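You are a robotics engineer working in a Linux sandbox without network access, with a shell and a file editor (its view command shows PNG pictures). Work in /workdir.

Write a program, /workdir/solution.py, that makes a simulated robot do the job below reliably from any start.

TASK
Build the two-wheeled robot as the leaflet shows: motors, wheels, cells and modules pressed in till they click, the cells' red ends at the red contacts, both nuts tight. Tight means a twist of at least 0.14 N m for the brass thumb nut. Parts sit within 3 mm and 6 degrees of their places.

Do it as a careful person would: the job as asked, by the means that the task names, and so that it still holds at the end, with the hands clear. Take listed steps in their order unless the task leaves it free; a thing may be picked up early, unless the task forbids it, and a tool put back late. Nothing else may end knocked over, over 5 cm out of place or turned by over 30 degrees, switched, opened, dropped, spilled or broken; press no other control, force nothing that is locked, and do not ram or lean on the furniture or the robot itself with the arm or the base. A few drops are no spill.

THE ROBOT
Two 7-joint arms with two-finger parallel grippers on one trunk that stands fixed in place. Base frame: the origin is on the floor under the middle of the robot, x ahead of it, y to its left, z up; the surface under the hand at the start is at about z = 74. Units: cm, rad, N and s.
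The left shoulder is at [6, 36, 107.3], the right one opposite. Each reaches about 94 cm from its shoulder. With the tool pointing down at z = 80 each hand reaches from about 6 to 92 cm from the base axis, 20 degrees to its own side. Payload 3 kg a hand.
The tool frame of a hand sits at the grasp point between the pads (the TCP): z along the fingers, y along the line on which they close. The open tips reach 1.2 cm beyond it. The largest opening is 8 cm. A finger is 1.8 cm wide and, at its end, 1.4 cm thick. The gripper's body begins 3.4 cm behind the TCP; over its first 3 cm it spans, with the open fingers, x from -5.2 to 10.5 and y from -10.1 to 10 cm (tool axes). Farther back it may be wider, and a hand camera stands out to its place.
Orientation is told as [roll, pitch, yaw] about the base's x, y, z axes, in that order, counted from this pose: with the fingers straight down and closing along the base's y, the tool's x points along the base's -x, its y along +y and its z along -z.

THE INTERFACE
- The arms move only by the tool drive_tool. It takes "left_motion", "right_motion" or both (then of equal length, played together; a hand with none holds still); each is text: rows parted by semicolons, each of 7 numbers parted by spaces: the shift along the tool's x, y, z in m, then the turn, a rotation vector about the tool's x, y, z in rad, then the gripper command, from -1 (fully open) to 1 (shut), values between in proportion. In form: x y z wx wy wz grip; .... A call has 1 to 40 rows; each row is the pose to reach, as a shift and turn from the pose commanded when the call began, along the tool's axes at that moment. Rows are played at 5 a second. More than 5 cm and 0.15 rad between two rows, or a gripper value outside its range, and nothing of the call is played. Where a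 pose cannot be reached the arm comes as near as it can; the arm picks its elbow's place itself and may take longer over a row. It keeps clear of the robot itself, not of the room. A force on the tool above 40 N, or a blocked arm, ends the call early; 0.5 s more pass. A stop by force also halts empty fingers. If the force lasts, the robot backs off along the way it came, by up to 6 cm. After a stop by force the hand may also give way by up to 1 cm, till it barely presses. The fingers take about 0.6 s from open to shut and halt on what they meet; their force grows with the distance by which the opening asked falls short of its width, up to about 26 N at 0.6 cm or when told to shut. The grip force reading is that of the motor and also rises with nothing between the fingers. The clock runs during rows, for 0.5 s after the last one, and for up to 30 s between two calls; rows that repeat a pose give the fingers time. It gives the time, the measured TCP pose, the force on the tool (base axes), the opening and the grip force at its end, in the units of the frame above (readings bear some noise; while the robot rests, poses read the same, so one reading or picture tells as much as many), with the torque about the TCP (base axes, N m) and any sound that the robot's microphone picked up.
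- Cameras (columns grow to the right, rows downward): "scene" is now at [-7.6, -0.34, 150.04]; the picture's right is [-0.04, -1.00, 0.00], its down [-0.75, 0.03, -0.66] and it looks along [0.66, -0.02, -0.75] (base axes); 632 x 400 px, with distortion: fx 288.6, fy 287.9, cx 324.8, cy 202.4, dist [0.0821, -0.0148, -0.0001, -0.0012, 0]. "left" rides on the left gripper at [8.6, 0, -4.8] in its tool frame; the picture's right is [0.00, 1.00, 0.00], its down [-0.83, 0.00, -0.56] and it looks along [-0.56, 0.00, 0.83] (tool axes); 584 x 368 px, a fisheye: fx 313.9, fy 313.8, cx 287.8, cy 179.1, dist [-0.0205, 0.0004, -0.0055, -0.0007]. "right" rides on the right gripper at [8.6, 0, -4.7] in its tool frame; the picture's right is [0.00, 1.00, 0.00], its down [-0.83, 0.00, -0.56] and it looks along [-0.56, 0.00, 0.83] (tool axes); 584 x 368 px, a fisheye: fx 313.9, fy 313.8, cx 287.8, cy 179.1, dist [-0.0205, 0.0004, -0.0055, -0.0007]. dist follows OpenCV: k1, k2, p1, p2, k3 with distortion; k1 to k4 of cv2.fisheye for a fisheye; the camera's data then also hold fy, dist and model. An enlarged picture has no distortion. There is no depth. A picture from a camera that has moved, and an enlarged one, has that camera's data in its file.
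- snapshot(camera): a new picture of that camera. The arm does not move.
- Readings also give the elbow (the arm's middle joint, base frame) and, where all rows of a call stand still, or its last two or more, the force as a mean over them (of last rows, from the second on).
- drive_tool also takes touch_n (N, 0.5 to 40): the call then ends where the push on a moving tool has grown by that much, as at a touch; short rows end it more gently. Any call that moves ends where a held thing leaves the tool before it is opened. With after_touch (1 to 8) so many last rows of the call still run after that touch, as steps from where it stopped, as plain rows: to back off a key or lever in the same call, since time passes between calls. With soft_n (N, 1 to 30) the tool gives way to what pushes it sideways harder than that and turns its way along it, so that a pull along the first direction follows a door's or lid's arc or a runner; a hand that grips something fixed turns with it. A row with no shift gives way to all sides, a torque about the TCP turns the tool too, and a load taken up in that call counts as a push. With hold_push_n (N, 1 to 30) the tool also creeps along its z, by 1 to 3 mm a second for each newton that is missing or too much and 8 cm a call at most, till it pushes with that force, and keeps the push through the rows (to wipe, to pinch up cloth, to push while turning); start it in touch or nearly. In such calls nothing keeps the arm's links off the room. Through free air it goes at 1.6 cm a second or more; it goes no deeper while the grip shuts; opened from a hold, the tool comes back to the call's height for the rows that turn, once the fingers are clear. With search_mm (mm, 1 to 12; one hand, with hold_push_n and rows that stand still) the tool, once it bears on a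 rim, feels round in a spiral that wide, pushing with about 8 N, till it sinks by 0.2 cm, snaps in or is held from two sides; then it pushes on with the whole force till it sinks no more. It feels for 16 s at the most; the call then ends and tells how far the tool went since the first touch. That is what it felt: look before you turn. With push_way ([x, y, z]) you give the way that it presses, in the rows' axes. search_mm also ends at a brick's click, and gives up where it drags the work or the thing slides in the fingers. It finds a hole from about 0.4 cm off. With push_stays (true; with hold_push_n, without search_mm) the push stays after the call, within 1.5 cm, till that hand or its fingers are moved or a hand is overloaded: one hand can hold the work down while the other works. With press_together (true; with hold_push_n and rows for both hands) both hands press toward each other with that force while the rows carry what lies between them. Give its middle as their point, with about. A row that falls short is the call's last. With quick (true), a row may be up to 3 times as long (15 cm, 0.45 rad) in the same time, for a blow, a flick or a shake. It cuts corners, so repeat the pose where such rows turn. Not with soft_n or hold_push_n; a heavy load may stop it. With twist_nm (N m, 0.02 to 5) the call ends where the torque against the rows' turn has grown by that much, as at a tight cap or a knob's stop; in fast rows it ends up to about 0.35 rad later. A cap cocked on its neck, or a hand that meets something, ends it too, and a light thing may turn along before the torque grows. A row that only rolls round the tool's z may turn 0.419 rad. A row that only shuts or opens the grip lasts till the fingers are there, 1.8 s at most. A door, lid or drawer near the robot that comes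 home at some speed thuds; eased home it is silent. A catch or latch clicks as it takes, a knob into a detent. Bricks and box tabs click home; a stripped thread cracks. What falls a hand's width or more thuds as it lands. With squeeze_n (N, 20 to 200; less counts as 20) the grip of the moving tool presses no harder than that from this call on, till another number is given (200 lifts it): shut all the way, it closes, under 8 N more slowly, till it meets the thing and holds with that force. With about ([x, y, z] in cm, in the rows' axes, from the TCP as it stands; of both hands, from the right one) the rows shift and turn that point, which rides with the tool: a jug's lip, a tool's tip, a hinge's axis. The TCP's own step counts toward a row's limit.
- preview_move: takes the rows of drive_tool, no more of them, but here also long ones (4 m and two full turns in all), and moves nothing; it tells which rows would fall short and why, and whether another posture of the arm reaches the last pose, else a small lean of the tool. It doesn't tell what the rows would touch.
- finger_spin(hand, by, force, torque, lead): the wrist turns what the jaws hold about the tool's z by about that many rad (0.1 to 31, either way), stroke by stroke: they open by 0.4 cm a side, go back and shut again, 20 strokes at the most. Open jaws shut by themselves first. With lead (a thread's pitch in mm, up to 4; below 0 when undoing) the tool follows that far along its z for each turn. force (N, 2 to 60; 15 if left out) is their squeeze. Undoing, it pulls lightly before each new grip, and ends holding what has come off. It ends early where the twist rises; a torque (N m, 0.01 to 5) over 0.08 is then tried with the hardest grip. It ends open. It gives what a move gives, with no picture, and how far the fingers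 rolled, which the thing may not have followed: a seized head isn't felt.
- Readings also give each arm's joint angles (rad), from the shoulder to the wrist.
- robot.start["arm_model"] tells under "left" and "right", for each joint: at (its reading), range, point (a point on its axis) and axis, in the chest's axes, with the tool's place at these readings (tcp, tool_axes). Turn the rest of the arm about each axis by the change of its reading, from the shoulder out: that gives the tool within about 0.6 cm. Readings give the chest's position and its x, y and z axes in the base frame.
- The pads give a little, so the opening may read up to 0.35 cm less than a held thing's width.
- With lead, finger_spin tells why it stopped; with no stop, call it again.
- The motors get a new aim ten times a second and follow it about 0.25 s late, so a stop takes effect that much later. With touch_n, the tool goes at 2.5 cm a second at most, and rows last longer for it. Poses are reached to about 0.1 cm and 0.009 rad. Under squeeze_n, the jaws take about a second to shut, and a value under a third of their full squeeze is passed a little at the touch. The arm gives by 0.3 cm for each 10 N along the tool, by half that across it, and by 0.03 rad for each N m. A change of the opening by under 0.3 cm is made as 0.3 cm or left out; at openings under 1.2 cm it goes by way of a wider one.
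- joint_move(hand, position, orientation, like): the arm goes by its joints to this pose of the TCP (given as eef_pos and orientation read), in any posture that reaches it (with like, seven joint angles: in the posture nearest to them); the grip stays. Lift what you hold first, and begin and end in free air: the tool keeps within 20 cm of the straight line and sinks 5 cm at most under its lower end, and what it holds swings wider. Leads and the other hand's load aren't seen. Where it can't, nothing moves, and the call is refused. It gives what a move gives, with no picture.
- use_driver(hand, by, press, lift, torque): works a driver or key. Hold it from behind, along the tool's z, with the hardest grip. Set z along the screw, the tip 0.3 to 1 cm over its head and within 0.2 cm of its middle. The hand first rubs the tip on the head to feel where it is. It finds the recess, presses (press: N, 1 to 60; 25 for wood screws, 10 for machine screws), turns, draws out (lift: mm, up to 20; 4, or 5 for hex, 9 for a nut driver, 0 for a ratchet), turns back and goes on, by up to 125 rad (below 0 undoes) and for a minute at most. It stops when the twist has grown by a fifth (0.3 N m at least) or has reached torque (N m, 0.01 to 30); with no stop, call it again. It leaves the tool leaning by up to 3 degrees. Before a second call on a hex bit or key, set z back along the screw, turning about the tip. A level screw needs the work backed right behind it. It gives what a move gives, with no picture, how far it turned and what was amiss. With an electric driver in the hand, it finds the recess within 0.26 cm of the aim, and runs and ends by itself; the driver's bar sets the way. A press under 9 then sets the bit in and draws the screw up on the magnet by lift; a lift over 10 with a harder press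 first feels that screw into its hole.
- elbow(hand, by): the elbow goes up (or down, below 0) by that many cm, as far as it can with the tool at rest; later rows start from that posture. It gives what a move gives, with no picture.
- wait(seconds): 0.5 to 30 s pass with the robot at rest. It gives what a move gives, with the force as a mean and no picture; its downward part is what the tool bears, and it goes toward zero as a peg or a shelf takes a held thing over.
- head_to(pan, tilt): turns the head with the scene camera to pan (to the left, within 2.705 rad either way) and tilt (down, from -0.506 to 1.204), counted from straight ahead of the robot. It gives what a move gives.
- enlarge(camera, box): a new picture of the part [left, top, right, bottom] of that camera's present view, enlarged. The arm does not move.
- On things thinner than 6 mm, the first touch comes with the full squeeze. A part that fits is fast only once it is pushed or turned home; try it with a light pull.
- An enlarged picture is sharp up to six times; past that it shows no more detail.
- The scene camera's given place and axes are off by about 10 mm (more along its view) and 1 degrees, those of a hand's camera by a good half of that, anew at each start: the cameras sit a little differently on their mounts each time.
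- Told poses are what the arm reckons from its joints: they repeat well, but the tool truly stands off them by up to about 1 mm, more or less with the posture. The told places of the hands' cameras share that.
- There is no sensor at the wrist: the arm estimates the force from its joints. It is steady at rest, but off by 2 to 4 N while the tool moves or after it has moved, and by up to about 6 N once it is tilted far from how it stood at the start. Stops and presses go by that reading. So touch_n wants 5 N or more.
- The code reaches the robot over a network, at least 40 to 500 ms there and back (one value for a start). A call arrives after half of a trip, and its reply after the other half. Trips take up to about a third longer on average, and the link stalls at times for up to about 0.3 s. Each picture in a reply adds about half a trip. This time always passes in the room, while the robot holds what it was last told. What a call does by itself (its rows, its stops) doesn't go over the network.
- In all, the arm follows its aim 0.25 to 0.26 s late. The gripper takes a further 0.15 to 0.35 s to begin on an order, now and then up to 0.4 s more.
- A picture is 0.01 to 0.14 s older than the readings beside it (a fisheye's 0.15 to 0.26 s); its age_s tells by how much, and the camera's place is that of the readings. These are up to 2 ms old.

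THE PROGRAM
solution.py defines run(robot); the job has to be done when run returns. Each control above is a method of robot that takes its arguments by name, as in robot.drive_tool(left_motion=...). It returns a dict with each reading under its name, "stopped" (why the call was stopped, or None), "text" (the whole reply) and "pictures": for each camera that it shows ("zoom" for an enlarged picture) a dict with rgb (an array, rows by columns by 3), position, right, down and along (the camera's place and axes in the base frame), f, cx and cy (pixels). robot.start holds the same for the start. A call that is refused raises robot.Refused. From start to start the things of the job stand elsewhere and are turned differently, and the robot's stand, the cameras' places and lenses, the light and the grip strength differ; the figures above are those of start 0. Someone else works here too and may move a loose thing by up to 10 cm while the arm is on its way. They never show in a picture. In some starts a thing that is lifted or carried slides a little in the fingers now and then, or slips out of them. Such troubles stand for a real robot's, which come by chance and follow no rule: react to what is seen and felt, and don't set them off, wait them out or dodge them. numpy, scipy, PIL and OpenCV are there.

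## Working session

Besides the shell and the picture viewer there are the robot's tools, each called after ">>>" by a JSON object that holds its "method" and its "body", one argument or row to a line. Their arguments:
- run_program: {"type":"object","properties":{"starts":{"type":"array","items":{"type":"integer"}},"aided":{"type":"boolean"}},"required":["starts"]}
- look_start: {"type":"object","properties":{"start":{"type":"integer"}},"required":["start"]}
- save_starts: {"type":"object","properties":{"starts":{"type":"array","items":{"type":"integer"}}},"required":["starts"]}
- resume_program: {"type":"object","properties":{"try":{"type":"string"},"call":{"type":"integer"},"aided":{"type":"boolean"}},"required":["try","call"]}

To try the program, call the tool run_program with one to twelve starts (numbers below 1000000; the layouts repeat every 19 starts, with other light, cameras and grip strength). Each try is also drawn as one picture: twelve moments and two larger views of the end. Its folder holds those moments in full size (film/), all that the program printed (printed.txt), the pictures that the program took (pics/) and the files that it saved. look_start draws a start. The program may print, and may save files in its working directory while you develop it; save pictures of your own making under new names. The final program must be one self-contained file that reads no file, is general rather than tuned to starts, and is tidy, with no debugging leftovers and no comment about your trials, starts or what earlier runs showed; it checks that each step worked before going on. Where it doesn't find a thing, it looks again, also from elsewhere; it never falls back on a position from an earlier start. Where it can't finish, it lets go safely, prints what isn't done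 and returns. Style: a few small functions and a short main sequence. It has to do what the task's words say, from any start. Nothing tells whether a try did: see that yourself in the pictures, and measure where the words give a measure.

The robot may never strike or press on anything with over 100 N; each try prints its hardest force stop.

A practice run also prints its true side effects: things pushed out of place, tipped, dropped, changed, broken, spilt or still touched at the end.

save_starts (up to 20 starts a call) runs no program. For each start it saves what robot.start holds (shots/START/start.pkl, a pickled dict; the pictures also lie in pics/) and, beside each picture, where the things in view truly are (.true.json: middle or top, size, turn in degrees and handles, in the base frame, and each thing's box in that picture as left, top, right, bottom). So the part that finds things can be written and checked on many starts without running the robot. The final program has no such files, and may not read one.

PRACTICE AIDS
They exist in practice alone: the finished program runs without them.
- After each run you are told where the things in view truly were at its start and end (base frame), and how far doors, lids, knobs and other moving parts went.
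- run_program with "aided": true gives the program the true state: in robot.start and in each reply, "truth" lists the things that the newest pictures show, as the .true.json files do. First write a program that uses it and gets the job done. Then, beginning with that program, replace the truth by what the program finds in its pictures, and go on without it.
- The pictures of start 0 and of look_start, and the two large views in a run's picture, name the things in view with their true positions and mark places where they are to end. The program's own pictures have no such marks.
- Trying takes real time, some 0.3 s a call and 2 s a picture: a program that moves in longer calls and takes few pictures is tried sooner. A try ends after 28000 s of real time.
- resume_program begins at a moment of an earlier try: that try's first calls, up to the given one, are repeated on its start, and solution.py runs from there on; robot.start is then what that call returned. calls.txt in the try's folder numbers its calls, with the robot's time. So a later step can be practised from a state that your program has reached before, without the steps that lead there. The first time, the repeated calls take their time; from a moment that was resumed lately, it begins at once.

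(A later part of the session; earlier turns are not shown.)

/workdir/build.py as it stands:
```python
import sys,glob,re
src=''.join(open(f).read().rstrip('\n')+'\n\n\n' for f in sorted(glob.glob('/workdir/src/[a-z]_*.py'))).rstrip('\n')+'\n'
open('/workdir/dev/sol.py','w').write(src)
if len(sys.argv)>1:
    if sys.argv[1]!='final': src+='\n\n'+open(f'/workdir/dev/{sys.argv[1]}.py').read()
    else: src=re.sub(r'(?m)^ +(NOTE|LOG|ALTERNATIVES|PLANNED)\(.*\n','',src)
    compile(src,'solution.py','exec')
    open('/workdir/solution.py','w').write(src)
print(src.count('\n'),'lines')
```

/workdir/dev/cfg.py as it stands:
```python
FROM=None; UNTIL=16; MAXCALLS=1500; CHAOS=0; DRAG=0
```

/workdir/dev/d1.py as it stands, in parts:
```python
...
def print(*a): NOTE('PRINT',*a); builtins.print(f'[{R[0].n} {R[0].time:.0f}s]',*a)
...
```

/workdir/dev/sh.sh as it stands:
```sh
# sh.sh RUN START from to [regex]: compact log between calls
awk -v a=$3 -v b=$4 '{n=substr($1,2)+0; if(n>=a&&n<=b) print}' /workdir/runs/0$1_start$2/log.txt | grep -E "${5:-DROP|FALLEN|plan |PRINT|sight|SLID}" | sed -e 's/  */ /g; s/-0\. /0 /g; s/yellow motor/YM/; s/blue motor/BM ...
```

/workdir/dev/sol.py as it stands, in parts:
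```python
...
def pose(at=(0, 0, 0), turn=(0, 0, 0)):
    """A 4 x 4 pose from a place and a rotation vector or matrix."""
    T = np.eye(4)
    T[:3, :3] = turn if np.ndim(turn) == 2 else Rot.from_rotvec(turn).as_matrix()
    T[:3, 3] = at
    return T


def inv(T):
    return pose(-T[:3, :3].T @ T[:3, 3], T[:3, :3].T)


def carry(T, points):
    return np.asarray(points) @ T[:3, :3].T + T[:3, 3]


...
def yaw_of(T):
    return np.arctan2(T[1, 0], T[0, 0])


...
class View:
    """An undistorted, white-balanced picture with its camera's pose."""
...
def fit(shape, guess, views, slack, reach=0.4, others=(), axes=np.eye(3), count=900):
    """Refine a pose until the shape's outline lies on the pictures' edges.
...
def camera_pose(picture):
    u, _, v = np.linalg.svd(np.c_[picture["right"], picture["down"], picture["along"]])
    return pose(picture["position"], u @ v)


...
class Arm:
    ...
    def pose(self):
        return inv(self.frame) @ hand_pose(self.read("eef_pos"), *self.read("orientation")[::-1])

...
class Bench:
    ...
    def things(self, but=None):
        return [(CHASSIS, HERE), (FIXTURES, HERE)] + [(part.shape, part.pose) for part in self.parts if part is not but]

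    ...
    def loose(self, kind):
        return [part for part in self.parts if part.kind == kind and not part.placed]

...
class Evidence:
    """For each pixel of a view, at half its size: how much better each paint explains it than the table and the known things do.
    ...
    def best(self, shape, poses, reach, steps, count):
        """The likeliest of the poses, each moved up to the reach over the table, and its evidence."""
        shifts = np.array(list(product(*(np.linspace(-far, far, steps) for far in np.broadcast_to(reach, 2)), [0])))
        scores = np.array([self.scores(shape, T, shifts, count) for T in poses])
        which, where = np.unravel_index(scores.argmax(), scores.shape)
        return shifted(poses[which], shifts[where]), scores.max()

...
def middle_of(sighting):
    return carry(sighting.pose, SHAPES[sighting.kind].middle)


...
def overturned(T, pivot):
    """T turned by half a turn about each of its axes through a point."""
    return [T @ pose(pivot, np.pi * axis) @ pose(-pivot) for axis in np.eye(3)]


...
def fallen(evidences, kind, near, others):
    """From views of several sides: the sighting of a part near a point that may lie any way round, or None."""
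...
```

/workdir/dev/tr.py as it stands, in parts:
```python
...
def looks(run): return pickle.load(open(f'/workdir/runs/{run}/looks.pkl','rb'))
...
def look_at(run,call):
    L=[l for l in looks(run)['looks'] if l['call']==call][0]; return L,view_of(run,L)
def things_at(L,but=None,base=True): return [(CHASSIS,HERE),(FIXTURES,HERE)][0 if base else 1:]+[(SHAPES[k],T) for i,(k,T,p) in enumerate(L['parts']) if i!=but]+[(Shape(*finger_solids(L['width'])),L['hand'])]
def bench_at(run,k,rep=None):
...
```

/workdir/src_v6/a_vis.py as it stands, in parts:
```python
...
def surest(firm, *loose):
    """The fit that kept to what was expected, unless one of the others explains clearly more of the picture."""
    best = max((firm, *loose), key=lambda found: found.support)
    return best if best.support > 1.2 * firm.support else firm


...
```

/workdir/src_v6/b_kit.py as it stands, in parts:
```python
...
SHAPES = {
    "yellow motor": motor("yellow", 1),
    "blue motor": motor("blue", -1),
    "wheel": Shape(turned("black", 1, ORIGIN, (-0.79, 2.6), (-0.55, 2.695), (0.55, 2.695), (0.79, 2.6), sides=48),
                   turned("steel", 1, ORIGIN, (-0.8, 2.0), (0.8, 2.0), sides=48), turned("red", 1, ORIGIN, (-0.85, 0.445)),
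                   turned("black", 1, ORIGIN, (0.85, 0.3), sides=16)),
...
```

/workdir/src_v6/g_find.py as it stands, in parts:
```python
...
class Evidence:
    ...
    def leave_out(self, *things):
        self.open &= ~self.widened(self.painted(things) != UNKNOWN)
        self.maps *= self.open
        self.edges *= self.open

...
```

>>> {"method": "run_program", "body": {
  "starts": [123,124,125,126,127,128,129,130,131,132],
  "aided": false
}}

```text
start 123: the program ran to its end; ended at 421 s after 140 calls; force stops 0; side effects: none; picture: runs/032_start123/film.png
truly, at the start (base frame, cm): tall spacer middle [79.9, 24.5, 75.4], turned 50.0 degrees; tall spacer middle [72.9, 14.0, 75.4], turned 19.0 degrees; carrier deck middle [80.0, -31.5, 75.7], turned -90.0 degrees; yellow drive motor middle [65.1, 8.2, 75.1], turned -178.0 degrees; drive wheel middle [76.5, 9.0, 77.0], turned 90.0 degrees; blue drive motor middle [66.4, -17.5, 75.1], turned -25.0 degrees; drive wheel middle [76.5, -21.0, 77.0], turned 90.0 degrees; long battery cell middle [44.7, 7.0, 74.9], turned 109.0 degrees; long battery cell middle [67.3, 18.5, 75.2], turned -90.0 degrees; brass thumb nut middle [79.1, 2.5, 74.8], turned -145.0 degrees; brass thumb nut middle [78.1, 14.7, 74.8], turned 77.0 degrees; buzzer module middle [82.3, -15.7, 74.9], turned -119.0 degrees; main controller module middle [66.6, -28.5, 74.6], turned 67.0 degrees; motor driver module middle [75.2, -40.4, 75.0], turned -26.0 degrees; screen module middle [59.4, -28.0, 74.6], turned -14.0 degrees; distance sensor middle [52.7, -35.2, 74.8], turned 128.0 degrees
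truly, at the end (base frame, cm): tall spacer middle [79.9, 24.5, 75.4], turned 50.0 degrees; tall spacer middle [72.9, 14.0, 75.4], turned 19.0 degrees; carrier deck middle [80.0, -31.5, 75.7], turned -90.0 degrees; yellow drive motor middle [48.2, -8.3, 75.1], turned 104.0 degrees; drive wheel middle [76.5, 9.0, 77.0], turned 90.0 degrees; blue drive motor middle [66.4, -17.5, 75.1], turned -25.0 degrees; drive wheel middle [76.5, -21.0, 77.0], turned 90.0 degrees; long battery cell middle [44.7, 7.0, 74.9], turned 109.0 degrees; long battery cell middle [67.3, 18.5, 75.2], turned -90.0 degrees; brass thumb nut middle [79.1, 2.5, 74.8], turned -145.0 degrees; brass thumb nut middle [78.1, 14.7, 74.8], turned 77.0 degrees; buzzer module middle [82.3, -15.7, 74.9], turned -119.0 degrees; main controller module middle [66.6, -28.5, 74.6], turned 67.0 degrees; motor driver module middle [75.2, -40.4, 75.0], turned -26.0 degrees; screen module middle [59.4, -28.0, 74.6], turned -14.0 degrees; distance sensor middle [52.7, -35.2, 74.8], turned 128.0 degrees
yellow motor: it is not where it was
yellow motor: it slipped out of the fingers
Stopped: the yellow motor could not be mounted. Not done: yellow motor, blue motor, wheel, wheel, cell, cell, spacer, spacer, deck, nut, nut, screen, driver, buzzer, sensor, controller.

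start 124: the program ran to its end; ended at 1361 s after 570 calls; force stops 0; side effects: none; picture: runs/032_start124/film.png
truly, at the start (base frame, cm): tall spacer middle [79.6, 15.2, 75.4], turned -10.0 degrees; tall spacer middle [53.5, 9.8, 75.4], turned -109.0 degrees; carrier deck middle [72.9, -30.0, 75.5], turned -91.0 degrees; yellow drive motor middle [43.2, -6.8, 75.1], turned -131.0 degrees; drive wheel middle [66.5, 9.0, 77.0], turned 90.0 degrees; blue drive motor middle [58.8, -13.9, 75.1], turned 78.0 degrees; drive wheel middle [66.5, -21.0, 77.0], turned 90.0 degrees; long battery cell middle [52.7, 18.5, 75.2], turned -90.0 degrees; long battery cell middle [57.3, 18.5, 75.2], turned -90.0 degrees; brass thumb nut middle [61.3, 23.8, 74.8], turned 58.0 degrees; brass thumb nut middle [70.8, 24.5, 74.8], turned -93.0 degrees; buzzer module middle [81.2, -15.8, 74.9], turned -19.0 degrees; main controller module middle [39.0, -22.0, 74.6], turned 169.0 degrees; motor driver module middle [59.7, -35.9, 75.0], turned 168.0 degrees; screen module middle [59.0, -25.5, 74.6], turned -74.0 degrees; distance sensor middle [42.6, -13.7, 74.8], turned -173.0 degrees
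truly, at the end (base frame, cm): tall spacer middle [56.7, -6.0, 78.5], turned -75.0 degrees; tall spacer middle [62.4, -6.0, 78.5], turned -178.0 degrees; carrier deck middle [59.4, -6.0, 80.4], turned -90.0 degrees; yellow drive motor middle [59.6, -2.6, 78.2], turned -90.0 degrees; drive wheel middle [57.5, -0.5, 78.2], turned 5.0 degrees; blue drive motor middle [59.6, -9.4, 78.2], turned -90.0 degrees; drive wheel middle [57.5, -11.6, 78.2], turned 163.0 degrees; long battery cell middle [67.8, -6.0, 78.0], turned -90.0 degrees; long battery cell middle [64.7, -6.0, 78.0], turned -90.0 degrees; brass thumb nut middle [62.4, -6.0, 80.9], turned 45.0 degrees; brass thumb nut middle [56.6, -6.0, 80.9], turned -98.0 degrees; buzzer module middle [56.1, -9.2, 81.0], turned -90.0 degrees; main controller module middle [59.5, -6.0, 80.8], turned -90.0 degrees; motor driver module middle [63.8, -3.0, 81.1], turned -90.0 degrees; screen module middle [63.8, -8.8, 80.8], turned -90.0 degrees; distance sensor middle [54.2, -6.0, 81.6], turned -89.0 degrees
yellow motor: it was not gripped as meant

start 125: the program ran to its end; ended at 1411 s after 554 calls; force stops 0; side effects: none; picture: runs/032_start125/film.png
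truly, at the start (base frame, cm): tall spacer middle [76.7, 29.4, 75.4], turned -33.0 degrees; tall spacer middle [42.3, 9.3, 75.4], turned -169.0 degrees; carrier deck middle [70.7, -26.7, 75.7], turned -88.0 degrees; yellow drive motor middle [52.4, 11.2, 75.1], turned 165.0 degrees; drive wheel middle [66.5, 14.0, 77.0], turned 90.0 degrees; blue drive motor middle [47.8, -0.5, 75.1], turned 147.0 degrees; drive wheel middle [66.5, -16.0, 77.0], turned 90.0 degrees; long battery cell middle [39.6, 17.6, 74.9], turned 18.0 degrees; long battery cell middle [45.1, 33.5, 74.9], turned 152.0 degrees; brass thumb nut middle [82.2, 24.8, 74.8], turned 108.0 degrees; brass thumb nut middle [68.7, 29.5, 74.8], turned -12.0 degrees; buzzer module middle [65.2, 6.3, 74.9], turned -168.0 degrees; main controller module middle [50.4, -27.5, 74.6], turned 19.0 degrees; motor driver module middle [51.2, -15.5, 75.0], turned 120.0 degrees; screen module middle [60.0, -17.3, 74.6], turned 32.0 degrees; distance sensor middle [30.3, -24.5, 74.8], turned 110.0 degrees
truly, at the end (base frame, cm): tall spacer middle [56.6, -1.1, 78.5], turned -95.0 degrees; tall spacer middle [62.3, -1.0, 78.5], turned 118.0 degrees; carrier deck middle [59.4, -1.0, 80.4], turned -90.0 degrees; yellow drive motor middle [59.6, 2.4, 78.2], turned -90.0 degrees; drive wheel middle [57.5, 4.5, 78.2], turned 2.0 degrees; blue drive motor middle [59.6, -4.4, 78.2], turned -90.0 degrees; drive wheel middle [57.5, -6.6, 78.2], turned 179.0 degrees; long battery cell middle [67.8, -1.0, 78.0], turned -89.0 degrees; long battery cell middle [64.7, -1.0, 78.0], turned -90.0 degrees; brass thumb nut middle [62.4, -1.0, 80.9], turned 168.0 degrees; brass thumb nut middle [56.6, -1.0, 80.9], turned -19.0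 degrees; buzzer module middle [56.1, -4.2, 81.0], turned -90.0 degrees; main controller module middle [59.5, -1.0, 80.8], turned -90.0 degrees; motor driver module middle [63.8, 2.0, 81.1], turned -90.0 degrees; screen module middle [63.8, -3.8, 80.8], turned -90.0 degrees; distance sensor middle [54.2, -1.0, 81.6], turned -90.0 degrees

start 126: the program ran to its end; ended at 2097 s after 763 calls; force stops 0; side effects: none; picture: runs/032_start126/film.png
truly, at the start (base frame, cm): tall spacer middle [51.4, 14.2, 75.4], turned 180.0 degrees; tall spacer middle [71.6, 2.6, 75.4], turned 166.0 degrees; carrier deck middle [75.0, -33.7, 75.7], turned -84.0 degrees; yellow drive motor middle [49.0, -7.7, 75.1], turned -163.0 degrees; drive wheel middle [71.5, 9.0, 77.0], turned 90.0 degrees; blue drive motor middle [53.4, -24.1, 75.1], turned 123.0 degrees; drive wheel middle [71.5, -21.0, 77.0], turned 90.0 degrees; long battery cell middle [46.0, 21.0, 74.9], turned 22.0 degrees; long battery cell middle [64.3, 10.1, 74.9], turned -131.0 degrees; brass thumb nut middle [82.3, 9.2, 74.8], turned -40.0 degrees; brass thumb nut middle [74.5, 15.4, 74.8], turned -113.0 degrees; buzzer module middle [83.1, -8.3, 74.9], turned -21.0 degrees; main controller module middle [41.6, -36.1, 74.6], turned -30.0 degrees; motor driver module middle [62.4, -35.4, 75.0], turned 10.0 degrees; screen module middle [73.3, -14.3, 74.6], turned -83.0 degrees; distance sensor middle [61.0, -16.7, 74.8], turned 147.0 degrees
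truly, at the end (base frame, cm): tall spacer middle [61.6, -6.1, 78.5], turned 111.0 degrees; tall spacer middle [67.4, -6.1, 78.5], turned -169.0 degrees; carrier deck middle [64.4, -6.0, 80.4], turned -90.0 degrees; yellow drive motor middle [64.6, -2.6, 78.2], turned -90.0 degrees; drive wheel middle [62.5, -0.5, 78.2], turned 0.0 degrees; blue drive motor middle [64.6, -9.4, 78.2], turned -90.0 degrees; drive wheel middle [62.5, -11.5, 78.2], turned 179.0 degrees; long battery cell middle [69.7, -6.0, 78.0], turned -90.0 degrees; long battery cell middle [72.8, -6.0, 78.0], turned -90.0 degrees; brass thumb nut middle [67.4, -6.0, 80.9], turned -33.0 degrees; brass thumb nut middle [61.6, -6.0, 80.9], turned -130.0 degrees; buzzer module middle [61.1, -9.2, 81.0], turned -90.0 degrees; main controller module middle [64.5, -6.0, 80.8], turned -90.0 degrees; motor driver module middle [68.8, -3.1, 81.1], turned -90.0 degrees; screen module middle [68.8, -8.9, 80.8], turned -90.0 degrees; distance sensor middle [59.2, -6.0, 81.6], turned -90.0 degrees
wheel: it slipped out of the fingers
buzzer: it slipped out of the fingers
sensor: it is not where it was

start 127: the program ran to its end; ended at 1368 s after 554 calls; force stops 0; side effects: none; picture: runs/032_start127/film.png
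truly, at the start (base frame, cm): tall spacer middle [71.7, 20.0, 75.4], turned 143.0 degrees; tall spacer middle [72.2, 8.7, 75.4], turned -14.0 degrees; carrier deck middle [75.0, -27.1, 75.7], turned -78.0 degrees; yellow drive motor middle [54.0, 8.1, 75.1], turned -127.0 degrees; drive wheel middle [71.5, 14.0, 77.0], turned 90.0 degrees; blue drive motor middle [63.3, -12.4, 75.1], turned -128.0 degrees; drive wheel middle [71.5, -16.0, 77.0], turned 90.0 degrees; long battery cell middle [57.7, 23.5, 75.2], turned -90.0 degrees; long battery cell middle [71.4, 24.2, 74.9], turned -6.0 degrees; brass thumb nut middle [78.4, 17.5, 74.8], turned -62.0 degrees; brass thumb nut middle [82.8, 25.2, 74.8], turned -81.0 degrees; buzzer module middle [77.1, -8.7, 74.9], turned 54.0 degrees; main controller module middle [47.7, -30.7, 74.6], turned 1.0 degrees; motor driver module middle [58.5, -19.1, 75.0], turned 76.0 degrees; screen module middle [54.6, -12.3, 74.6], turned 142.0 degrees; distance sensor middle [47.8, -12.7, 74.8], turned -35.0 degrees
truly, at the end (base frame, cm): tall spacer middle [61.6, -0.9, 78.5], turned 63.0 degrees; tall spacer middle [67.4, -0.9, 78.5], turned -91.0 degrees; carrier deck middle [64.4, -1.0, 80.4], turned -90.0 degrees; yellow drive motor middle [64.6, 2.4, 78.2], turned -90.0 degrees; drive wheel middle [62.5, 4.6, 78.2], turned 1.0 degrees; blue drive motor middle [64.6, -4.4, 78.2], turned -90.0 degrees; drive wheel middle [62.5, -6.5, 78.2], turned 177.0 degrees; long battery cell middle [72.8, -1.0, 78.0], turned -90.0 degrees; long battery cell middle [69.7, -1.0, 78.0], turned -89.0 degrees; brass thumb nut middle [67.4, -1.0, 80.9], turned -78.0 degrees; brass thumb nut middle [61.6, -1.0, 80.9], turned -93.0 degrees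; buzzer module middle [61.0, -4.2, 81.0], turned -90.0 degrees; main controller module middle [64.5, -1.0, 80.8], turned -90.0 degrees; motor driver module middle [68.8, 2.0, 81.1], turned -90.0 degrees; screen module middle [68.7, -3.8, 80.8], turned -91.0 degrees; distance sensor middle [59.2, -0.9, 81.6], turned -90.0 degrees
sensor: the right arm finds no way

start 128: the program ran to its end; ended at 1407 s after 589 calls; force stops 0; side effects: none; picture: runs/032_start128/film.png
truly, at the start (base frame, cm): tall spacer middle [47.6, 4.0, 75.4], turned -139.0 degrees; tall spacer middle [38.4, 27.0, 75.4], turned -143.0 degrees; carrier deck middle [72.1, -20.6, 75.5], turned -89.0 degrees; yellow drive motor middle [51.6, 15.7, 75.1], turned 64.0 degrees; drive wheel middle [71.5, 19.0, 77.0], turned 90.0 degrees; blue drive motor middle [51.5, -7.8, 75.1], turned -58.0 degrees; drive wheel middle [71.5, -11.0, 77.0], turned 90.0 degrees; long battery cell middle [41.3, 21.9, 74.9], turned 18.0 degrees; long battery cell middle [79.0, 14.7, 74.9], turned -4.0 degrees; brass thumb nut middle [80.3, 8.5, 74.8], turned -85.0 degrees; brass thumb nut middle [68.4, 24.7, 74.8], turned -119.0 degrees; buzzer module middle [82.2, 0.5, 74.9], turned 51.0 degrees; main controller module middle [57.3, -26.7, 74.6], turned 148.0 degrees; motor driver module middle [66.0, -29.1, 75.0], turned -161.0 degrees; screen module middle [51.2, -15.1, 74.6], turned -165.0 degrees; distance sensor middle [84.0, -30.2, 74.8], turned 100.0 degrees
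truly, at the end (base frame, cm): tall spacer middle [61.5, 4.0, 78.5], turned 142.0 degrees; tall spacer middle [67.3, 4.0, 78.5], turned 143.0 degrees; carrier deck middle [64.3, 4.0, 80.4], turned -90.0 degrees; yellow drive motor middle [64.6, 7.4, 78.2], turned -90.0 degrees; drive wheel middle [62.5, 9.6, 78.2], turned 0.0 degrees; blue drive motor middle [64.6, 0.6, 78.2], turned -90.0 degrees; drive wheel middle [62.5, -1.5, 78.2], turned 179.0 degrees; long battery cell middle [69.7, 4.0, 78.0], turned -89.0 degrees; long battery cell middle [72.8, 4.0, 78.0], turned -90.0 degrees; brass thumb nut middle [67.4, 4.0, 80.9], turned 89.0 degrees; brass thumb nut middle [61.6, 4.0, 80.9], turned -136.0 degrees; buzzer module middle [61.0, 0.8, 81.0], turned -89.0 degrees; main controller module middle [64.4, 4.0, 80.8], turned -90.0 degrees; motor driver module middle [68.7, 7.0, 81.1], turned -90.0 degrees; screen module middle [68.7, 1.2, 80.8], turned -90.0 degrees; distance sensor middle [59.1, 4.0, 81.6], turned -90.0 degrees
cell: it is not where it was
sensor: it slipped out of the fingers

start 129: the program ran to its end; ended at 1345 s after 528 calls; force stops 0; side effects: none; picture: runs/032_start129/film.png
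truly, at the start (base frame, cm): tall spacer middle [51.3, -21.2, 75.4], turned 108.0 degrees; tall spacer middle [78.1, -14.2, 75.4], turned 58.0 degrees; carrier deck middle [74.5, -36.6, 75.7], turned -92.0 degrees; yellow drive motor middle [51.4, -0.3, 75.1], turned -171.0 degrees; drive wheel middle [71.5, 4.0, 77.0], turned 90.0 degrees; blue drive motor middle [48.1, -26.3, 75.1], turned -66.0 degrees; drive wheel middle [71.5, -26.0, 77.0], turned 90.0 degrees; long battery cell middle [45.7, 14.6, 74.9], turned 176.0 degrees; long battery cell middle [63.2, 5.0, 74.9], turned -165.0 degrees; brass thumb nut middle [74.4, -1.7, 74.8], turned 46.0 degrees; brass thumb nut middle [73.3, 17.5, 74.8], turned -83.0 degrees; buzzer module middle [80.8, -19.9, 74.9], turned -25.0 degrees; main controller module middle [48.0, -34.4, 74.6], turned 22.0 degrees; motor driver module middle [50.1, -49.1, 75.0], turned 63.0 degrees; screen module middle [60.8, -26.5, 74.6], turned -67.0 degrees; distance sensor middle [57.7, -19.6, 74.8], turned -6.0 degrees
truly, at the end (base frame, cm): tall spacer middle [61.5, -11.0, 78.5], turned -178.0 degrees; tall spacer middle [67.3, -11.0, 78.5], turned 128.0 degrees; carrier deck middle [64.3, -11.0, 80.4], turned -90.0 degrees; yellow drive motor middle [64.6, -7.6, 78.2], turned -90.0 degrees; drive wheel middle [62.5, -5.5, 78.2], turned 3.0 degrees; blue drive motor middle [64.6, -14.4, 78.2], turned -90.0 degrees; drive wheel middle [62.5, -16.6, 78.2], turned 2.0 degrees; long battery cell middle [69.7, -11.0, 78.0], turned -90.0 degrees; long battery cell middle [72.8, -11.0, 78.0], turned -90.0 degrees; brass thumb nut middle [67.4, -11.0, 80.9], turned 44.0 degrees; brass thumb nut middle [61.6, -11.0, 80.9], turned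 -97.0 degrees; buzzer module middle [61.0, -14.2, 81.0], turned -91.0 degrees; main controller module middle [64.4, -11.0, 80.8], turned -90.0 degrees; motor driver module middle [68.7, -8.1, 81.1], turned -90.0 degrees; screen module middle [68.7, -13.9, 80.8], turned -90.0 degrees; distance sensor middle [59.1, -11.0, 81.6], turned -90.0 degrees
blue motor: it is not where it was

start 130: the program ran to its end; ended at 1300 s after 540 calls; force stops 0; side effects: none; picture: runs/032_start130/film.png
truly, at the start (base frame, cm): tall spacer middle [78.1, -16.0, 75.4], turned -60.0 degrees; tall spacer middle [53.1, 5.0, 75.4], turned 137.0 degrees; carrier deck middle [76.1, -31.0, 75.4], turned -83.0 degrees; yellow drive motor middle [45.5, 5.6, 75.1], turned 132.0 degrees; drive wheel middle [71.5, 14.0, 77.0], turned 90.0 degrees; blue drive motor middle [50.6, -10.1, 75.1], turned -9.0 degrees; drive wheel middle [71.5, -16.0, 77.0], turned 90.0 degrees; long battery cell middle [51.8, 22.9, 74.9], turned -101.0 degrees; long battery cell middle [59.0, 15.1, 74.9], turned 24.0 degrees; brass thumb nut middle [81.5, 17.3, 74.8], turned -174.0 degrees; brass thumb nut middle [74.2, 7.9, 74.8], turned 30.0 degrees; buzzer module middle [81.5, -6.8, 74.9], turned 47.0 degrees; main controller module middle [47.8, -23.3, 74.6], turned 56.0 degrees; motor driver module middle [64.0, -31.7, 75.0], turned 171.0 degrees; screen module middle [62.8, -18.9, 74.6], turned 138.0 degrees; distance sensor middle [59.4, -10.8, 74.8], turned -128.0 degrees
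truly, at the end (base frame, cm): tall spacer middle [67.3, -1.1, 78.5], turned 8.0 degrees; tall spacer middle [61.6, -1.0, 78.5], turned 56.0 degrees; carrier deck middle [64.3, -1.0, 80.4], turned -90.0 degrees; yellow drive motor middle [64.6, 2.4, 78.2], turned -90.0 degrees; drive wheel middle [62.5, 4.5, 78.2], turned 1.0 degrees; blue drive motor middle [64.6, -4.4, 78.2], turned -90.0 degrees; drive wheel middle [62.5, -6.6, 78.2], turned 2.0 degrees; long battery cell middle [69.7, -1.0, 78.0], turned -90.0 degrees; long battery cell middle [72.8, -1.0, 78.0], turned -90.0 degrees; brass thumb nut middle [61.6, -1.0, 80.9], turned 176.0 degrees; brass thumb nut middle [67.4, -1.0, 80.9], turned 135.0 degrees; buzzer module middle [61.0, -4.2, 81.0], turned -90.0 degrees; main controller module middle [64.4, -1.0, 80.8], turned -90.0 degrees; motor driver module middle [68.7, 1.9, 81.1], turned -90.0 degrees; screen module middle [68.7, -3.9, 80.8], turned -90.0 degrees; distance sensor middle [59.1, -1.0, 81.6], turned -90.0 degrees

start 131: the program ran to its end; ended at 1415 s after 549 calls; force stops 0; side effects: none; picture: runs/032_start131/film.png
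truly, at the start (base frame, cm): tall spacer middle [45.6, 23.1, 75.4], turned -132.0 degrees; tall spacer middle [76.3, 41.2, 75.4], turned -107.0 degrees; carrier deck middle [71.0, -15.9, 75.7], turned -90.0 degrees; yellow drive motor middle [57.6, 20.9, 75.1], turned -136.0 degrees; drive wheel middle [66.5, 24.0, 77.0], turned 90.0 degrees; blue drive motor middle [53.0, -1.7, 75.1], turned 35.0 degrees; drive wheel middle [66.5, -6.0, 77.0], turned 90.0 degrees; long battery cell middle [52.7, 33.5, 75.2], turned -90.0 degrees; long battery cell middle [56.6, 41.9, 74.9], turned 169.0 degrees; brass thumb nut middle [78.1, 23.7, 74.8], turned 115.0 degrees; brass thumb nut middle [72.2, 30.7, 74.8], turned -32.0 degrees; buzzer module middle [71.7, 0.5, 74.9], turned -113.0 degrees; main controller module middle [38.4, -11.6, 74.6], turned 92.0 degrees; motor driver module middle [55.7, -17.7, 75.0], turned 49.0 degrees; screen module middle [47.3, -11.1, 74.6], turned -99.0 degrees; distance sensor middle [47.0, 14.4, 74.8], turned 75.0 degrees
truly, at the end (base frame, cm): tall spacer middle [62.3, 8.9, 78.5], turned 157.0 degrees; tall spacer middle [56.5, 8.9, 78.5], turned -176.0 degrees; carrier deck middle [59.3, 9.0, 80.4], turned -90.0 degrees; yellow drive motor middle [59.6, 12.4, 78.2], turned -90.0 degrees; drive wheel middle [57.5, 14.5, 78.2], turned 1.0 degrees; blue drive motor middle [59.6, 5.6, 78.2], turned -90.0 degrees; drive wheel middle [57.5, 3.4, 78.2], turned 179.0 degrees; long battery cell middle [67.8, 9.0, 78.0], turned -90.0 degrees; long battery cell middle [64.7, 9.0, 78.0], turned -91.0 degrees; brass thumb nut middle [62.4, 9.0, 80.9], turned 110.0 degrees; brass thumb nut middle [56.6, 9.0, 80.9], turned -40.0 degrees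; buzzer module middle [56.0, 5.8, 81.0], turned -89.0 degrees; main controller module middle [59.4, 9.0, 80.8], turned -90.0 degrees; motor driver module middle [63.7, 12.0, 81.1], turned -90.0 degrees; screen module middle [63.7, 6.2, 80.8], turned -90.0 degrees; distance sensor middle [54.2, 9.0, 81.6], turned -90.0 degrees
blue motor: it is not where it was

start 132: the program ran to its end; ended at 1545 s after 586 calls; force stops 0; side effects: none; picture: runs/032_start132/film.png
truly, at the start (base frame, cm): tall spacer middle [66.9, 17.9, 75.4], turned -68.0 degrees; tall spacer middle [72.0, 31.0, 75.4], turned -3.0 degrees; carrier deck middle [71.3, -20.7, 75.5], turned -67.0 degrees; yellow drive motor middle [52.1, 20.3, 75.1], turned -132.0 degrees; drive wheel middle [66.5, 24.0, 77.0], turned 90.0 degrees; blue drive motor middle [53.9, -7.0, 75.1], turned 68.0 degrees; drive wheel middle [66.5, -6.0, 77.0], turned 90.0 degrees; long battery cell middle [42.3, 23.0, 74.9], turned -173.0 degrees; long battery cell middle [57.3, 33.5, 75.2], turned -90.0 degrees; brass thumb nut middle [75.3, 22.1, 74.8], turned 68.0 degrees; brass thumb nut middle [66.0, 42.2, 74.8], turned -23.0 degrees; buzzer module middle [65.7, -0.2, 74.9], turned -109.0 degrees; main controller module middle [54.5, -32.7, 74.6], turned -72.0 degrees; motor driver module middle [46.6, -9.6, 75.0], turned -116.0 degrees; screen module middle [58.8, -15.7, 74.6], turned 25.0 degrees; distance sensor middle [81.9, -12.9, 74.8], turned 88.0 degrees
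truly, at the end (base frame, cm): tall spacer middle [62.3, 9.0, 78.5], turned -36.0 degrees; tall spacer middle [56.6, 9.0, 78.5], turned -80.0 degrees; carrier deck middle [59.4, 9.0, 80.4], turned -90.0 degrees; yellow drive motor middle [59.6, 12.4, 78.2], turned -90.0 degrees; drive wheel middle [57.5, 14.5, 78.2], turned 179.0 degrees; blue drive motor middle [59.6, 5.6, 78.2], turned -90.0 degrees; drive wheel middle [57.5, 3.4, 78.2], turned 2.0 degrees; long battery cell middle [64.7, 9.0, 78.0], turned -91.0 degrees; long battery cell middle [67.8, 9.0, 78.0], turned -91.0 degrees; brass thumb nut middle [62.4, 9.0, 80.9], turned 52.0 degrees; brass thumb nut middle [56.6, 9.0, 80.9], turned -23.0 degrees; buzzer module middle [56.2, 5.8, 81.0], turned -89.0 degrees; main controller module middle [59.5, 9.0, 80.8], turned -90.0 degrees; motor driver module middle [63.8, 12.0, 81.1], turned -90.0 degrees; screen module middle [63.9, 6.2, 80.8], turned -90.0 degrees; distance sensor middle [54.3, 9.0, 81.6], turned -90.0 degrees
cell: it is not where it was
buzzer: it has missed its seat
```

```bash
cd /workdir; awk '$1>=55' runs/032_start123/calls.txt | awk '{printf "%s:%s:%s ", $1,$2,substr($4,1,3)}'; echo; ls runs/032_start123/pics | grep png | sort -n | tail -40 | tr '\n' ' '; cat mont.py
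```

```text
55:121.7:enl 56:124.9:dri 57:125.0:enl 58:128.6:dri 59:128.7:enl 60:133.7:dri 61:133.8:enl 62:153.4:dri 63:153.6:enl 64:156.0:dri 65:157.8:dri 66:158.7:dri 67:159.5:dri 68:160.9:dri 69:162.5:dri 70:164.1:dri 71:165.5:dri 72:166.9:dri 73:170.9:dri 74:171.1:enl 75:174.0:dri 76:174.1:enl 77:177.8:dri 78:177.9:enl 79:182.8:dri 80:182.9:enl 81:205.3:dri 82:211.2:dri 83:211.3:enl 84:214.4:dri 85:216.2:dri 86:217.0:dri 87:218.2:dri 88:219.8:dri 89:224.2:dri 90:224.3:enl 91:227.2:dri 92:228.9:dri 93:230.1:dri 94:231.5:dri 95:234.7:dri 96:234.8:enl 97:238.1:dri 98:238.2:enl 99:241.8:dri 100:241.9:enl 101:246.8:dri 102:246.9:enl 103:273.6:dri 104:273.7:enl 105:279.6:dri 106:279.7:enl 107:290.3:dri 108:290.4:enl 109:296.5:dri 110:296.6:enl 111:307.4:dri 112:307.5:enl 113:313.1:dri 114:313.2:enl 115:324.9:dri 116:325.1:enl 117:330.8:dri 118:330.9:enl 119:342.3:dri 120:342.4:enl 121:348.2:dri 122:348.4:enl 123:358.4:dri 124:358.5:enl 125:363.9:dri 126:364.0:enl 127:374.4:dri 128:374.5:enl 129:379.8:dri 130:379.9:enl 131:390.4:dri 132:390.6:enl 133:396.5:dri 134:396.6:enl 135:407.2:dri 136:407.3:enl 137:410.4:dri 138:411.8:dri 139:416.9:dri 140:421.2:joi 
047_zoom.png 049_zoom.png 052_zoom.png 056_zoom.png 059_zoom.png 061_zoom.png 064_zoom.png 068_zoom.png 073_zoom.png 076_zoom.png 078_zoom.png 081_zoom.png 084_zoom.png 096_zoom.png 099_zoom.png 101_zoom.png 104_zoom.png 108_zoom.png 116_zoom.png 123_zoom.png 125_zoom.png 128_zoom.png 130_zoom.png 133_zoom.png 135_zoom.png 138_zoom.png 140_zoom.png 143_zoom.png 145_zoom.png 148_zoom.png 150_zoom.png 153_zoom.png 155_zoom.png 157_zoom.png 160_zoom.png 162_zoom.png 164_zoom.png 167_zoom.png 169_zoom.png 171_zoom.png import sys, cv2, numpy as np
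def mont(files,out,cols=2,scale=1.0):
    ims=[cv2.imread(f) if isinstance(f,str) else f for f in files]
    ims=[cv2.resize(i,None,fx=scale,fy=scale,interpolation=cv2.INTER_CUBIC if scale>1 else cv2.INTER_AREA) for i in ims]
    h=max(i.shape[0] for i in ims); w=max(i.shape[1] for i in ims)
    rows=(len(ims)+cols-1)//cols
    M=np.zeros((rows*h,cols*w,3),np.uint8)
    for k,i in enumerate(ims):
        M[k//cols*h:k//cols*h+i.shape[0],k%cols*w:k%cols*w+i.shape[1]]=i
    cv2.imwrite(out,M)
if __name__=='__main__':
    mont(sys.argv[4:],sys.argv[1],int(sys.argv[2]),float(sys.argv[3]))
```

```bash
cd /workdir; cd runs/032_start123/pics; python /workdir/mont.py /workdir/m.png 4 0.6 $(ls *_zoom.png | sort -n | tail -24 | head -12); ls *_zoom.png | sort -n | tail -24 | head -12 | tr '\n' ' '
```

```text
104_zoom.png 108_zoom.png 116_zoom.png 123_zoom.png 125_zoom.png 128_zoom.png 130_zoom.png 133_zoom.png 135_zoom.png 138_zoom.png 140_zoom.png 143_zoom.png 
```

View /workdir/m.png

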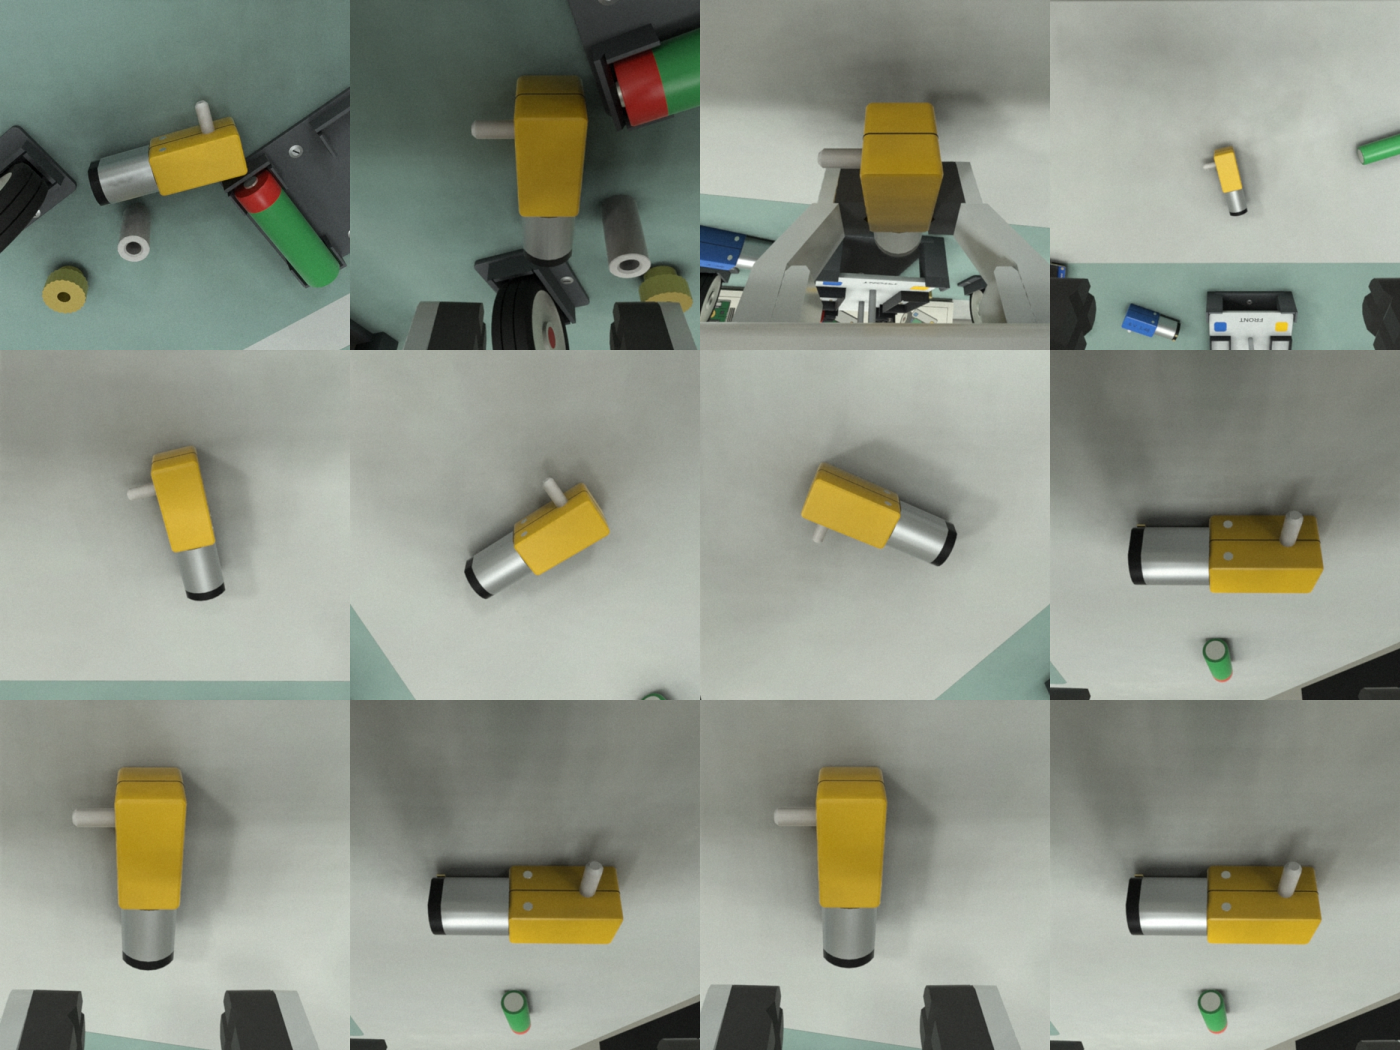

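```bash
cd /workdir; echo "FROM=None; UNTIL=1; MAXCALLS=150; CHAOS=0; DRAG=0" > dev/cfg.py; python build.py d1
```

```text
1941 lines
```

>>> {"method": "run_program", "body": {
  "starts": [123],
  "aided": true
}}

```text
start 123: the program ran to its end; ended at 177 s after 86 calls; force stops 0; side effects: none; picture: runs/033_start123/film.png
truly, at the start (base frame, cm): tall spacer middle [79.9, 24.5, 75.4], turned 50.0 degrees; tall spacer middle [72.9, 14.0, 75.4], turned 19.0 degrees; carrier deck middle [80.0, -31.5, 75.7], turned -90.0 degrees; yellow drive motor middle [65.1, 8.2, 75.1], turned -178.0 degrees; drive wheel middle [76.5, 9.0, 77.0], turned 90.0 degrees; blue drive motor middle [66.4, -17.5, 75.1], turned -25.0 degrees; drive wheel middle [76.5, -21.0, 77.0], turned 90.0 degrees; long battery cell middle [44.7, 7.0, 74.9], turned 109.0 degrees; long battery cell middle [67.3, 18.5, 75.2], turned -90.0 degrees; brass thumb nut middle [79.1, 2.5, 74.8], turned -145.0 degrees; brass thumb nut middle [78.1, 14.7, 74.8], turned 77.0 degrees; buzzer module middle [82.3, -15.7, 74.9], turned -119.0 degrees; main controller module middle [66.6, -28.5, 74.6], turned 67.0 degrees; motor driver module middle [75.2, -40.4, 75.0], turned -26.0 degrees; screen module middle [59.4, -28.0, 74.6], turned -14.0 degrees; distance sensor middle [52.7, -35.2, 74.8], turned 128.0 degrees
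truly, at the end (base frame, cm): tall spacer middle [79.9, 24.5, 75.4], turned 50.0 degrees; tall spacer middle [72.9, 14.0, 75.4], turned 19.0 degrees; carrier deck middle [80.0, -31.5, 75.7], turned -90.0 degrees; yellow drive motor middle [69.6, -2.5, 78.2], turned -90.0 degrees; drive wheel middle [76.5, 9.0, 77.0], turned 90.0 degrees; blue drive motor middle [66.4, -17.5, 75.1], turned -25.0 degrees; drive wheel middle [76.5, -21.0, 77.0], turned 90.0 degrees; long battery cell middle [44.7, 7.0, 74.9], turned 109.0 degrees; long battery cell middle [67.3, 18.5, 75.2], turned -90.0 degrees; brass thumb nut middle [79.1, 2.5, 74.8], turned -145.0 degrees; brass thumb nut middle [78.1, 14.7, 74.8], turned 77.0 degrees; buzzer module middle [82.3, -15.7, 74.9], turned -119.0 degrees; main controller module middle [66.6, -28.5, 74.6], turned 67.0 degrees; motor driver module middle [75.2, -40.4, 75.0], turned -26.0 degrees; screen module middle [59.4, -28.0, 74.6], turned -14.0 degrees; distance sensor middle [52.7, -35.2, 74.8], turned 128.0 degrees
[83 170s] Stopped: until. Not done: blue motor, wheel, wheel, cell, cell, spacer, spacer, deck, nut, nut, screen, driver, buzzer, sensor, controller.
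```

```bash
cd /workdir; python build.py final; bash dev/sh.sh 33 123 60 125 "." 190 | head -50
```

```text
1815 lines
[60] {'touch_n': 6} pos [47.77, -8.89, 76.03] F [-0.3, -0.4, 1.6] w 6.44 | | 
[62] plan YM [-23. -3. -1.93] [0. 0. 1.] gc 0.0 left cost -0.1 direct w 1.9 leans 0 0
[64] sight YM [0.08 0.04 -0.05 0.22 0.03 0.38] 0.74
[72] meas YM [-0.1 -0.01 0 0 0.02 -0.03] seen 0.58 sup 557
[75] meas YM [-0.02 -0.01 0 0. 0.05 -0.03] seen 0.56 sup 489
[80] {'touch_n': 8} pos [69.29, -2.64, 79.37] F [-0.9, -1.7, 1.8] w 1.84 | touch8 | 
[80] short 0.11470580387376117
[81] {'touch_n': 22} pos [69.18, -2.55, 79.22] F [0.4, -1.9, 1.6] w 1.84 | touch13 | heard: snap
[83] STEP 1 BM at call 83
[83] PRINT Stopped: until. Not done: BM, wheel, wheel, cell, cell, spacer, spacer, deck, nut, nut, screen, driver, buzzer, sensor, controller.
```

```bash
cd /workdir/dev; cat ../runs/032_start123/pics/133_zoom.json | head -c 600; echo; cat nolog.py; cat > t33.py <<'E'
from tr import *
import sol
b=bench_at('033_start123',0)
def load(n,arm,run='032_start123'):
    p=json.load(open(f'/workdir/runs/{run}/pics/{n}_zoom.json')); p['rgb']=cv2.imread(f'/workdir/runs/{run}/pics/{n}_zoom.png')[:,:,::-1]
    T=inv(arm.frame)@camera_pose(p)
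    return View(p,T@arm.mount,arm.white),T@inv(arm.camera)
if __name__=='__main__':
  part=b.loose('yellow motor')[0]; sh=part.shape
  for arm in b.arms:
    vs=[load(n,arm) for n in (125,128,130)]
    ev=[Evidence(v,b.things(part)) for v,_ in vs]
    f=fallen(ev,'yellow motor',np.array([-23,-2.5,-2.]),b.things(part))
    print(arm.side,f and (middle_of(f),f.pose[2,:3],np.degrees(yaw_of(f.pose)),f.seen,f.score))
    if not f: continue
    for n in (133,135,138):
        v,H=load(n,arm); e=Evidence(v,b.things(part))
        for name,T in (('as found',f.pose),('flipped',overturned(f.pose,sh.middle*(1,0,1))[0])):
            F=fit(sh,T,[v],(0.5,0.5,0.03,0.003,0.003,0.1),0.7,[],count=500)
            print('  ',n,name,carry(F.pose,sh.middle),round(F.seen,3),round(F.support),round(e.best(sh,[F.pose],0.05,3,60)[1],2))
E
python t33.py
```

```text
{"position": [50.84, -18.66, 81.11], "right": [-0.9719, -0.2351, -0.0103], "down": [-0.1114, 0.4216, 0.8999], "along": [-0.2072, 0.8758, -0.4359], "f": 566.8, "cx": 274.3, "cy": 412.7, "age_s": 0.191}
import sol
for n in ('NOTE','LOG','ALTERNATIVES','FOUND','PLANNED'): setattr(sol,n,lambda *a:None)
left (array([-22.807,  -2.957,  -2.343]), array([ 0.009, -0.013, -1.   ]), np.float64(13.974815486565424), np.float64(0.6176973007027501), np.float64(31.62587267817294))
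   133 as found [-22.783  -2.73   -2.287] 0.659 771 31.15
   133 flipped [-23.102  -1.461  -2.28 ] 0.682 710 34.66
   135 as found [-22.774  -2.958  -2.293] 0.73 860 33.24
   135 flipped [-23.086  -1.695  -2.281] 0.667 789 34.11
   138 as found [-22.78   -2.734  -2.278] 0.657 771 31.55
   138 flipped [-23.099  -1.465  -2.271] 0.684 714 35.56
right (array([-23.014,  -2.91 ,  -1.993]), array([ 0.01 , -0.001, -1.   ]), np.float64(13.676956097520183), np.float64(0.7138362093072125), np.float64(34.35173083246982))
   133 as found [-23.007  -2.901  -1.974] 0.683 807 31.39
   133 flipped [-23.319  -1.63   -1.983] 0.694 722 34.84
   135 as found [-22.988  -2.904  -1.964] 0.746 884 33.19
   135 flipped [-23.294  -1.64   -1.965] 0.681 807 33.8
   138 as found [-23.006  -2.904  -1.964] 0.679 792 31.31
   138 flipped [-23.319  -1.631  -1.973] 0.691 717 35.3
```

```bash
cd /workdir/dev; sed -n '/def truth_pose/,/def keep/p' x1.py | head -30; cat > t34.py <<'E'
from tr import *
import glob
runs=sorted(r.split('/')[-2] for r in glob.glob('/workdir/runs/0[23]*/looks.pkl'))
n=0
for run in runs:
    D=looks(run)['looks']
    for L in D:
        if L['by']!='sight' or not L['truth']: continue
        k,T,_=min(L['parts'],key=lambda p:np.linalg.norm(carry(p[1],SHAPES[p[0]].middle)-L['point']))
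        if 'motor' not in k or abs(T[2,2])<0.9: continue
        t=[t for t in L['truth'] if k.split()[0] in t['name']]
        if not t: continue
        t=t[0]; n+=1
        print(run,L['call'],k,round(T[2,2]),t.get('tilt'),round(np.linalg.norm(carry(inv(L['frame']),t['centre'])-L['point']),1))
E
python t34.py > /tmp/msights.txt; wc -l /tmp/msights.txt; awk '{print $5,$6}' /tmp/msights.txt | sort | uniq -c
```

```text
def truth_pose(t,C):
    n=t['name']; yaw=np.radians(t['yaw']+90); c=np.array(t['centre'])-C
    key={'yellow drive motor':'yellow motor','blue drive motor':'blue motor','drive wheel':'wheel','long battery cell':'cell','tall spacer':'spacer','carrier deck':'deck','brass thumb nut':'nut','screen module':'screen','motor driver module':'driver','buzzer module':'buzzer','distance sensor':'sensor','main controller module':'controller'}[n]
    if key=='wheel': return key,pose(c,(0,0,0 if c[1]<0 else np.pi))
    if key=='cell': return key,pose(c,(0,0,yaw))
    if key=='deck': return key,pose(c-(0,0,0.22),(0,0,yaw))
    if key=='sensor': return key,pose((c[0],c[1],TABLE+0.68),(0,0,yaw))@pose(turn=(0,-np.pi/2,0))@pose((0,0,-1.45))
    return key,pose((c[0],c[1],TABLE),(0,0,yaw))
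def overlay(v,things,others=(),size=584,gam=0.7):
    img=(255*np.clip(v.rgb/1.35,0,1)**gam).astype('uint8')[:,:,::-1].copy()
    for k,(sh,T) in enumerate(things):
        m=outline(v,sh,T,list(others)+things[:k]+things[k+1:],1200)
        if len(m['places'])==0: continue
        f=find_edges(v,T,m,5); _,w,_=edge_terms(v,T,m,f,1.0)
        for p,ww in zip(v.project(carry(T,m['places'])),w):
            cv2.circle(img,(int(p[0]*16),int(p[1]*16)),12,(0,255,0) if ww>0.45 else (255,0,255),-1,cv2.LINE_AA,4)
    return img
def keep(name,v,things,others=()):
148 /tmp/msights.txt
     13 -1 0
     19 -1 180
    112 1 0
      2 1 180
      2 1 90
```

```bash
cd /workdir/dev; cat > t35.py <<'E'
from tr import *
rows=[l.split() for l in open('/tmp/msights.txt')]; out=[]
for r in rows:
    run,call,kind,tilt,dist=r[0],int(r[1]),r[2]+' motor',int(r[5]),float(r[6])
    if tilt==90 or dist>1.6: continue
    L,v=look_at(run,call); i=int(np.argmin([np.linalg.norm(carry(p[1],SHAPES[p[0]].middle)-L['point']) for p in L['parts']])); T=L['parts'][i][1]; sh=SHAPES[kind]
    others=things_at(L,but=i); e=Evidence(v,others[:-1]); e.leave_out(others[-1])
    res=[]
    for S in (T,overturned(T,sh.middle*(1,0,1))[0]):
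        F=surest(*(fit(sh,S,[v],sl,0.2+0.13*sh.radius,others,count=500) for sl in ((0.5,0.5,0.03,0.003,0.003,0.1),(0.5,0.5,0.5,0.15,0.15,0.15))))
        sc=e.best(sh,[F.pose],0.05,3,60)[1]; res.append((F.seen,F.support,sc))
    if (T[2,2]>0)!=(tilt==0): res=res[::-1]
    a,b=np.array(res); out.append((run,call,r[4],tilt,a,b))
pickle.dump(out,open('/tmp/ms.pkl','wb'))
R=np.array([[a[0]*a[2]/(b[0]*b[2]),a[1]/b[1],a[0]/b[0]] for *_,a,b in out])
print(len(R),'wrong by merit,support,seen',(R<1).sum(0),'min',R.min(0),'5%',np.percentile(R,5,0),'median',np.median(R,0))
for o,r in zip(out,R):
    if r.min()<1.0 or r[1]<1.02: print(o[:4],r)
E
time python t35.py
```

```text
140 wrong by merit,support,seen [6 4 4] min [0.85  0.767 0.855] 5% [1.022 1.041 1.067] median [1.156 1.131 1.137]
('026_start0', 76, '-1', 180) [0.9   1.124 1.011]
('026_start0', 132, '-1', 180) [1.063 0.767 1.03 ]
('026_start0', 282, '-1', 180) [1.122 0.966 1.078]
('026_start1', 161, '1', 180) [0.863 1.135 0.855]
('026_start10', 173, '1', 0) [0.991 1.151 1.071]
('026_start11', 434, '-1', 180) [1.072 0.796 1.067]
('026_start11', 472, '-1', 180) [0.861 1.096 0.976]
('026_start12', 202, '-1', 180) [0.87  1.102 0.976]
('026_start12', 309, '-1', 180) [0.85  1.118 0.986]
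('029_start113', 74, '1', 0) [1.067 0.967 1.172]
real	1m29.846s
user	1m56.412s
sys	0m0.943s
```

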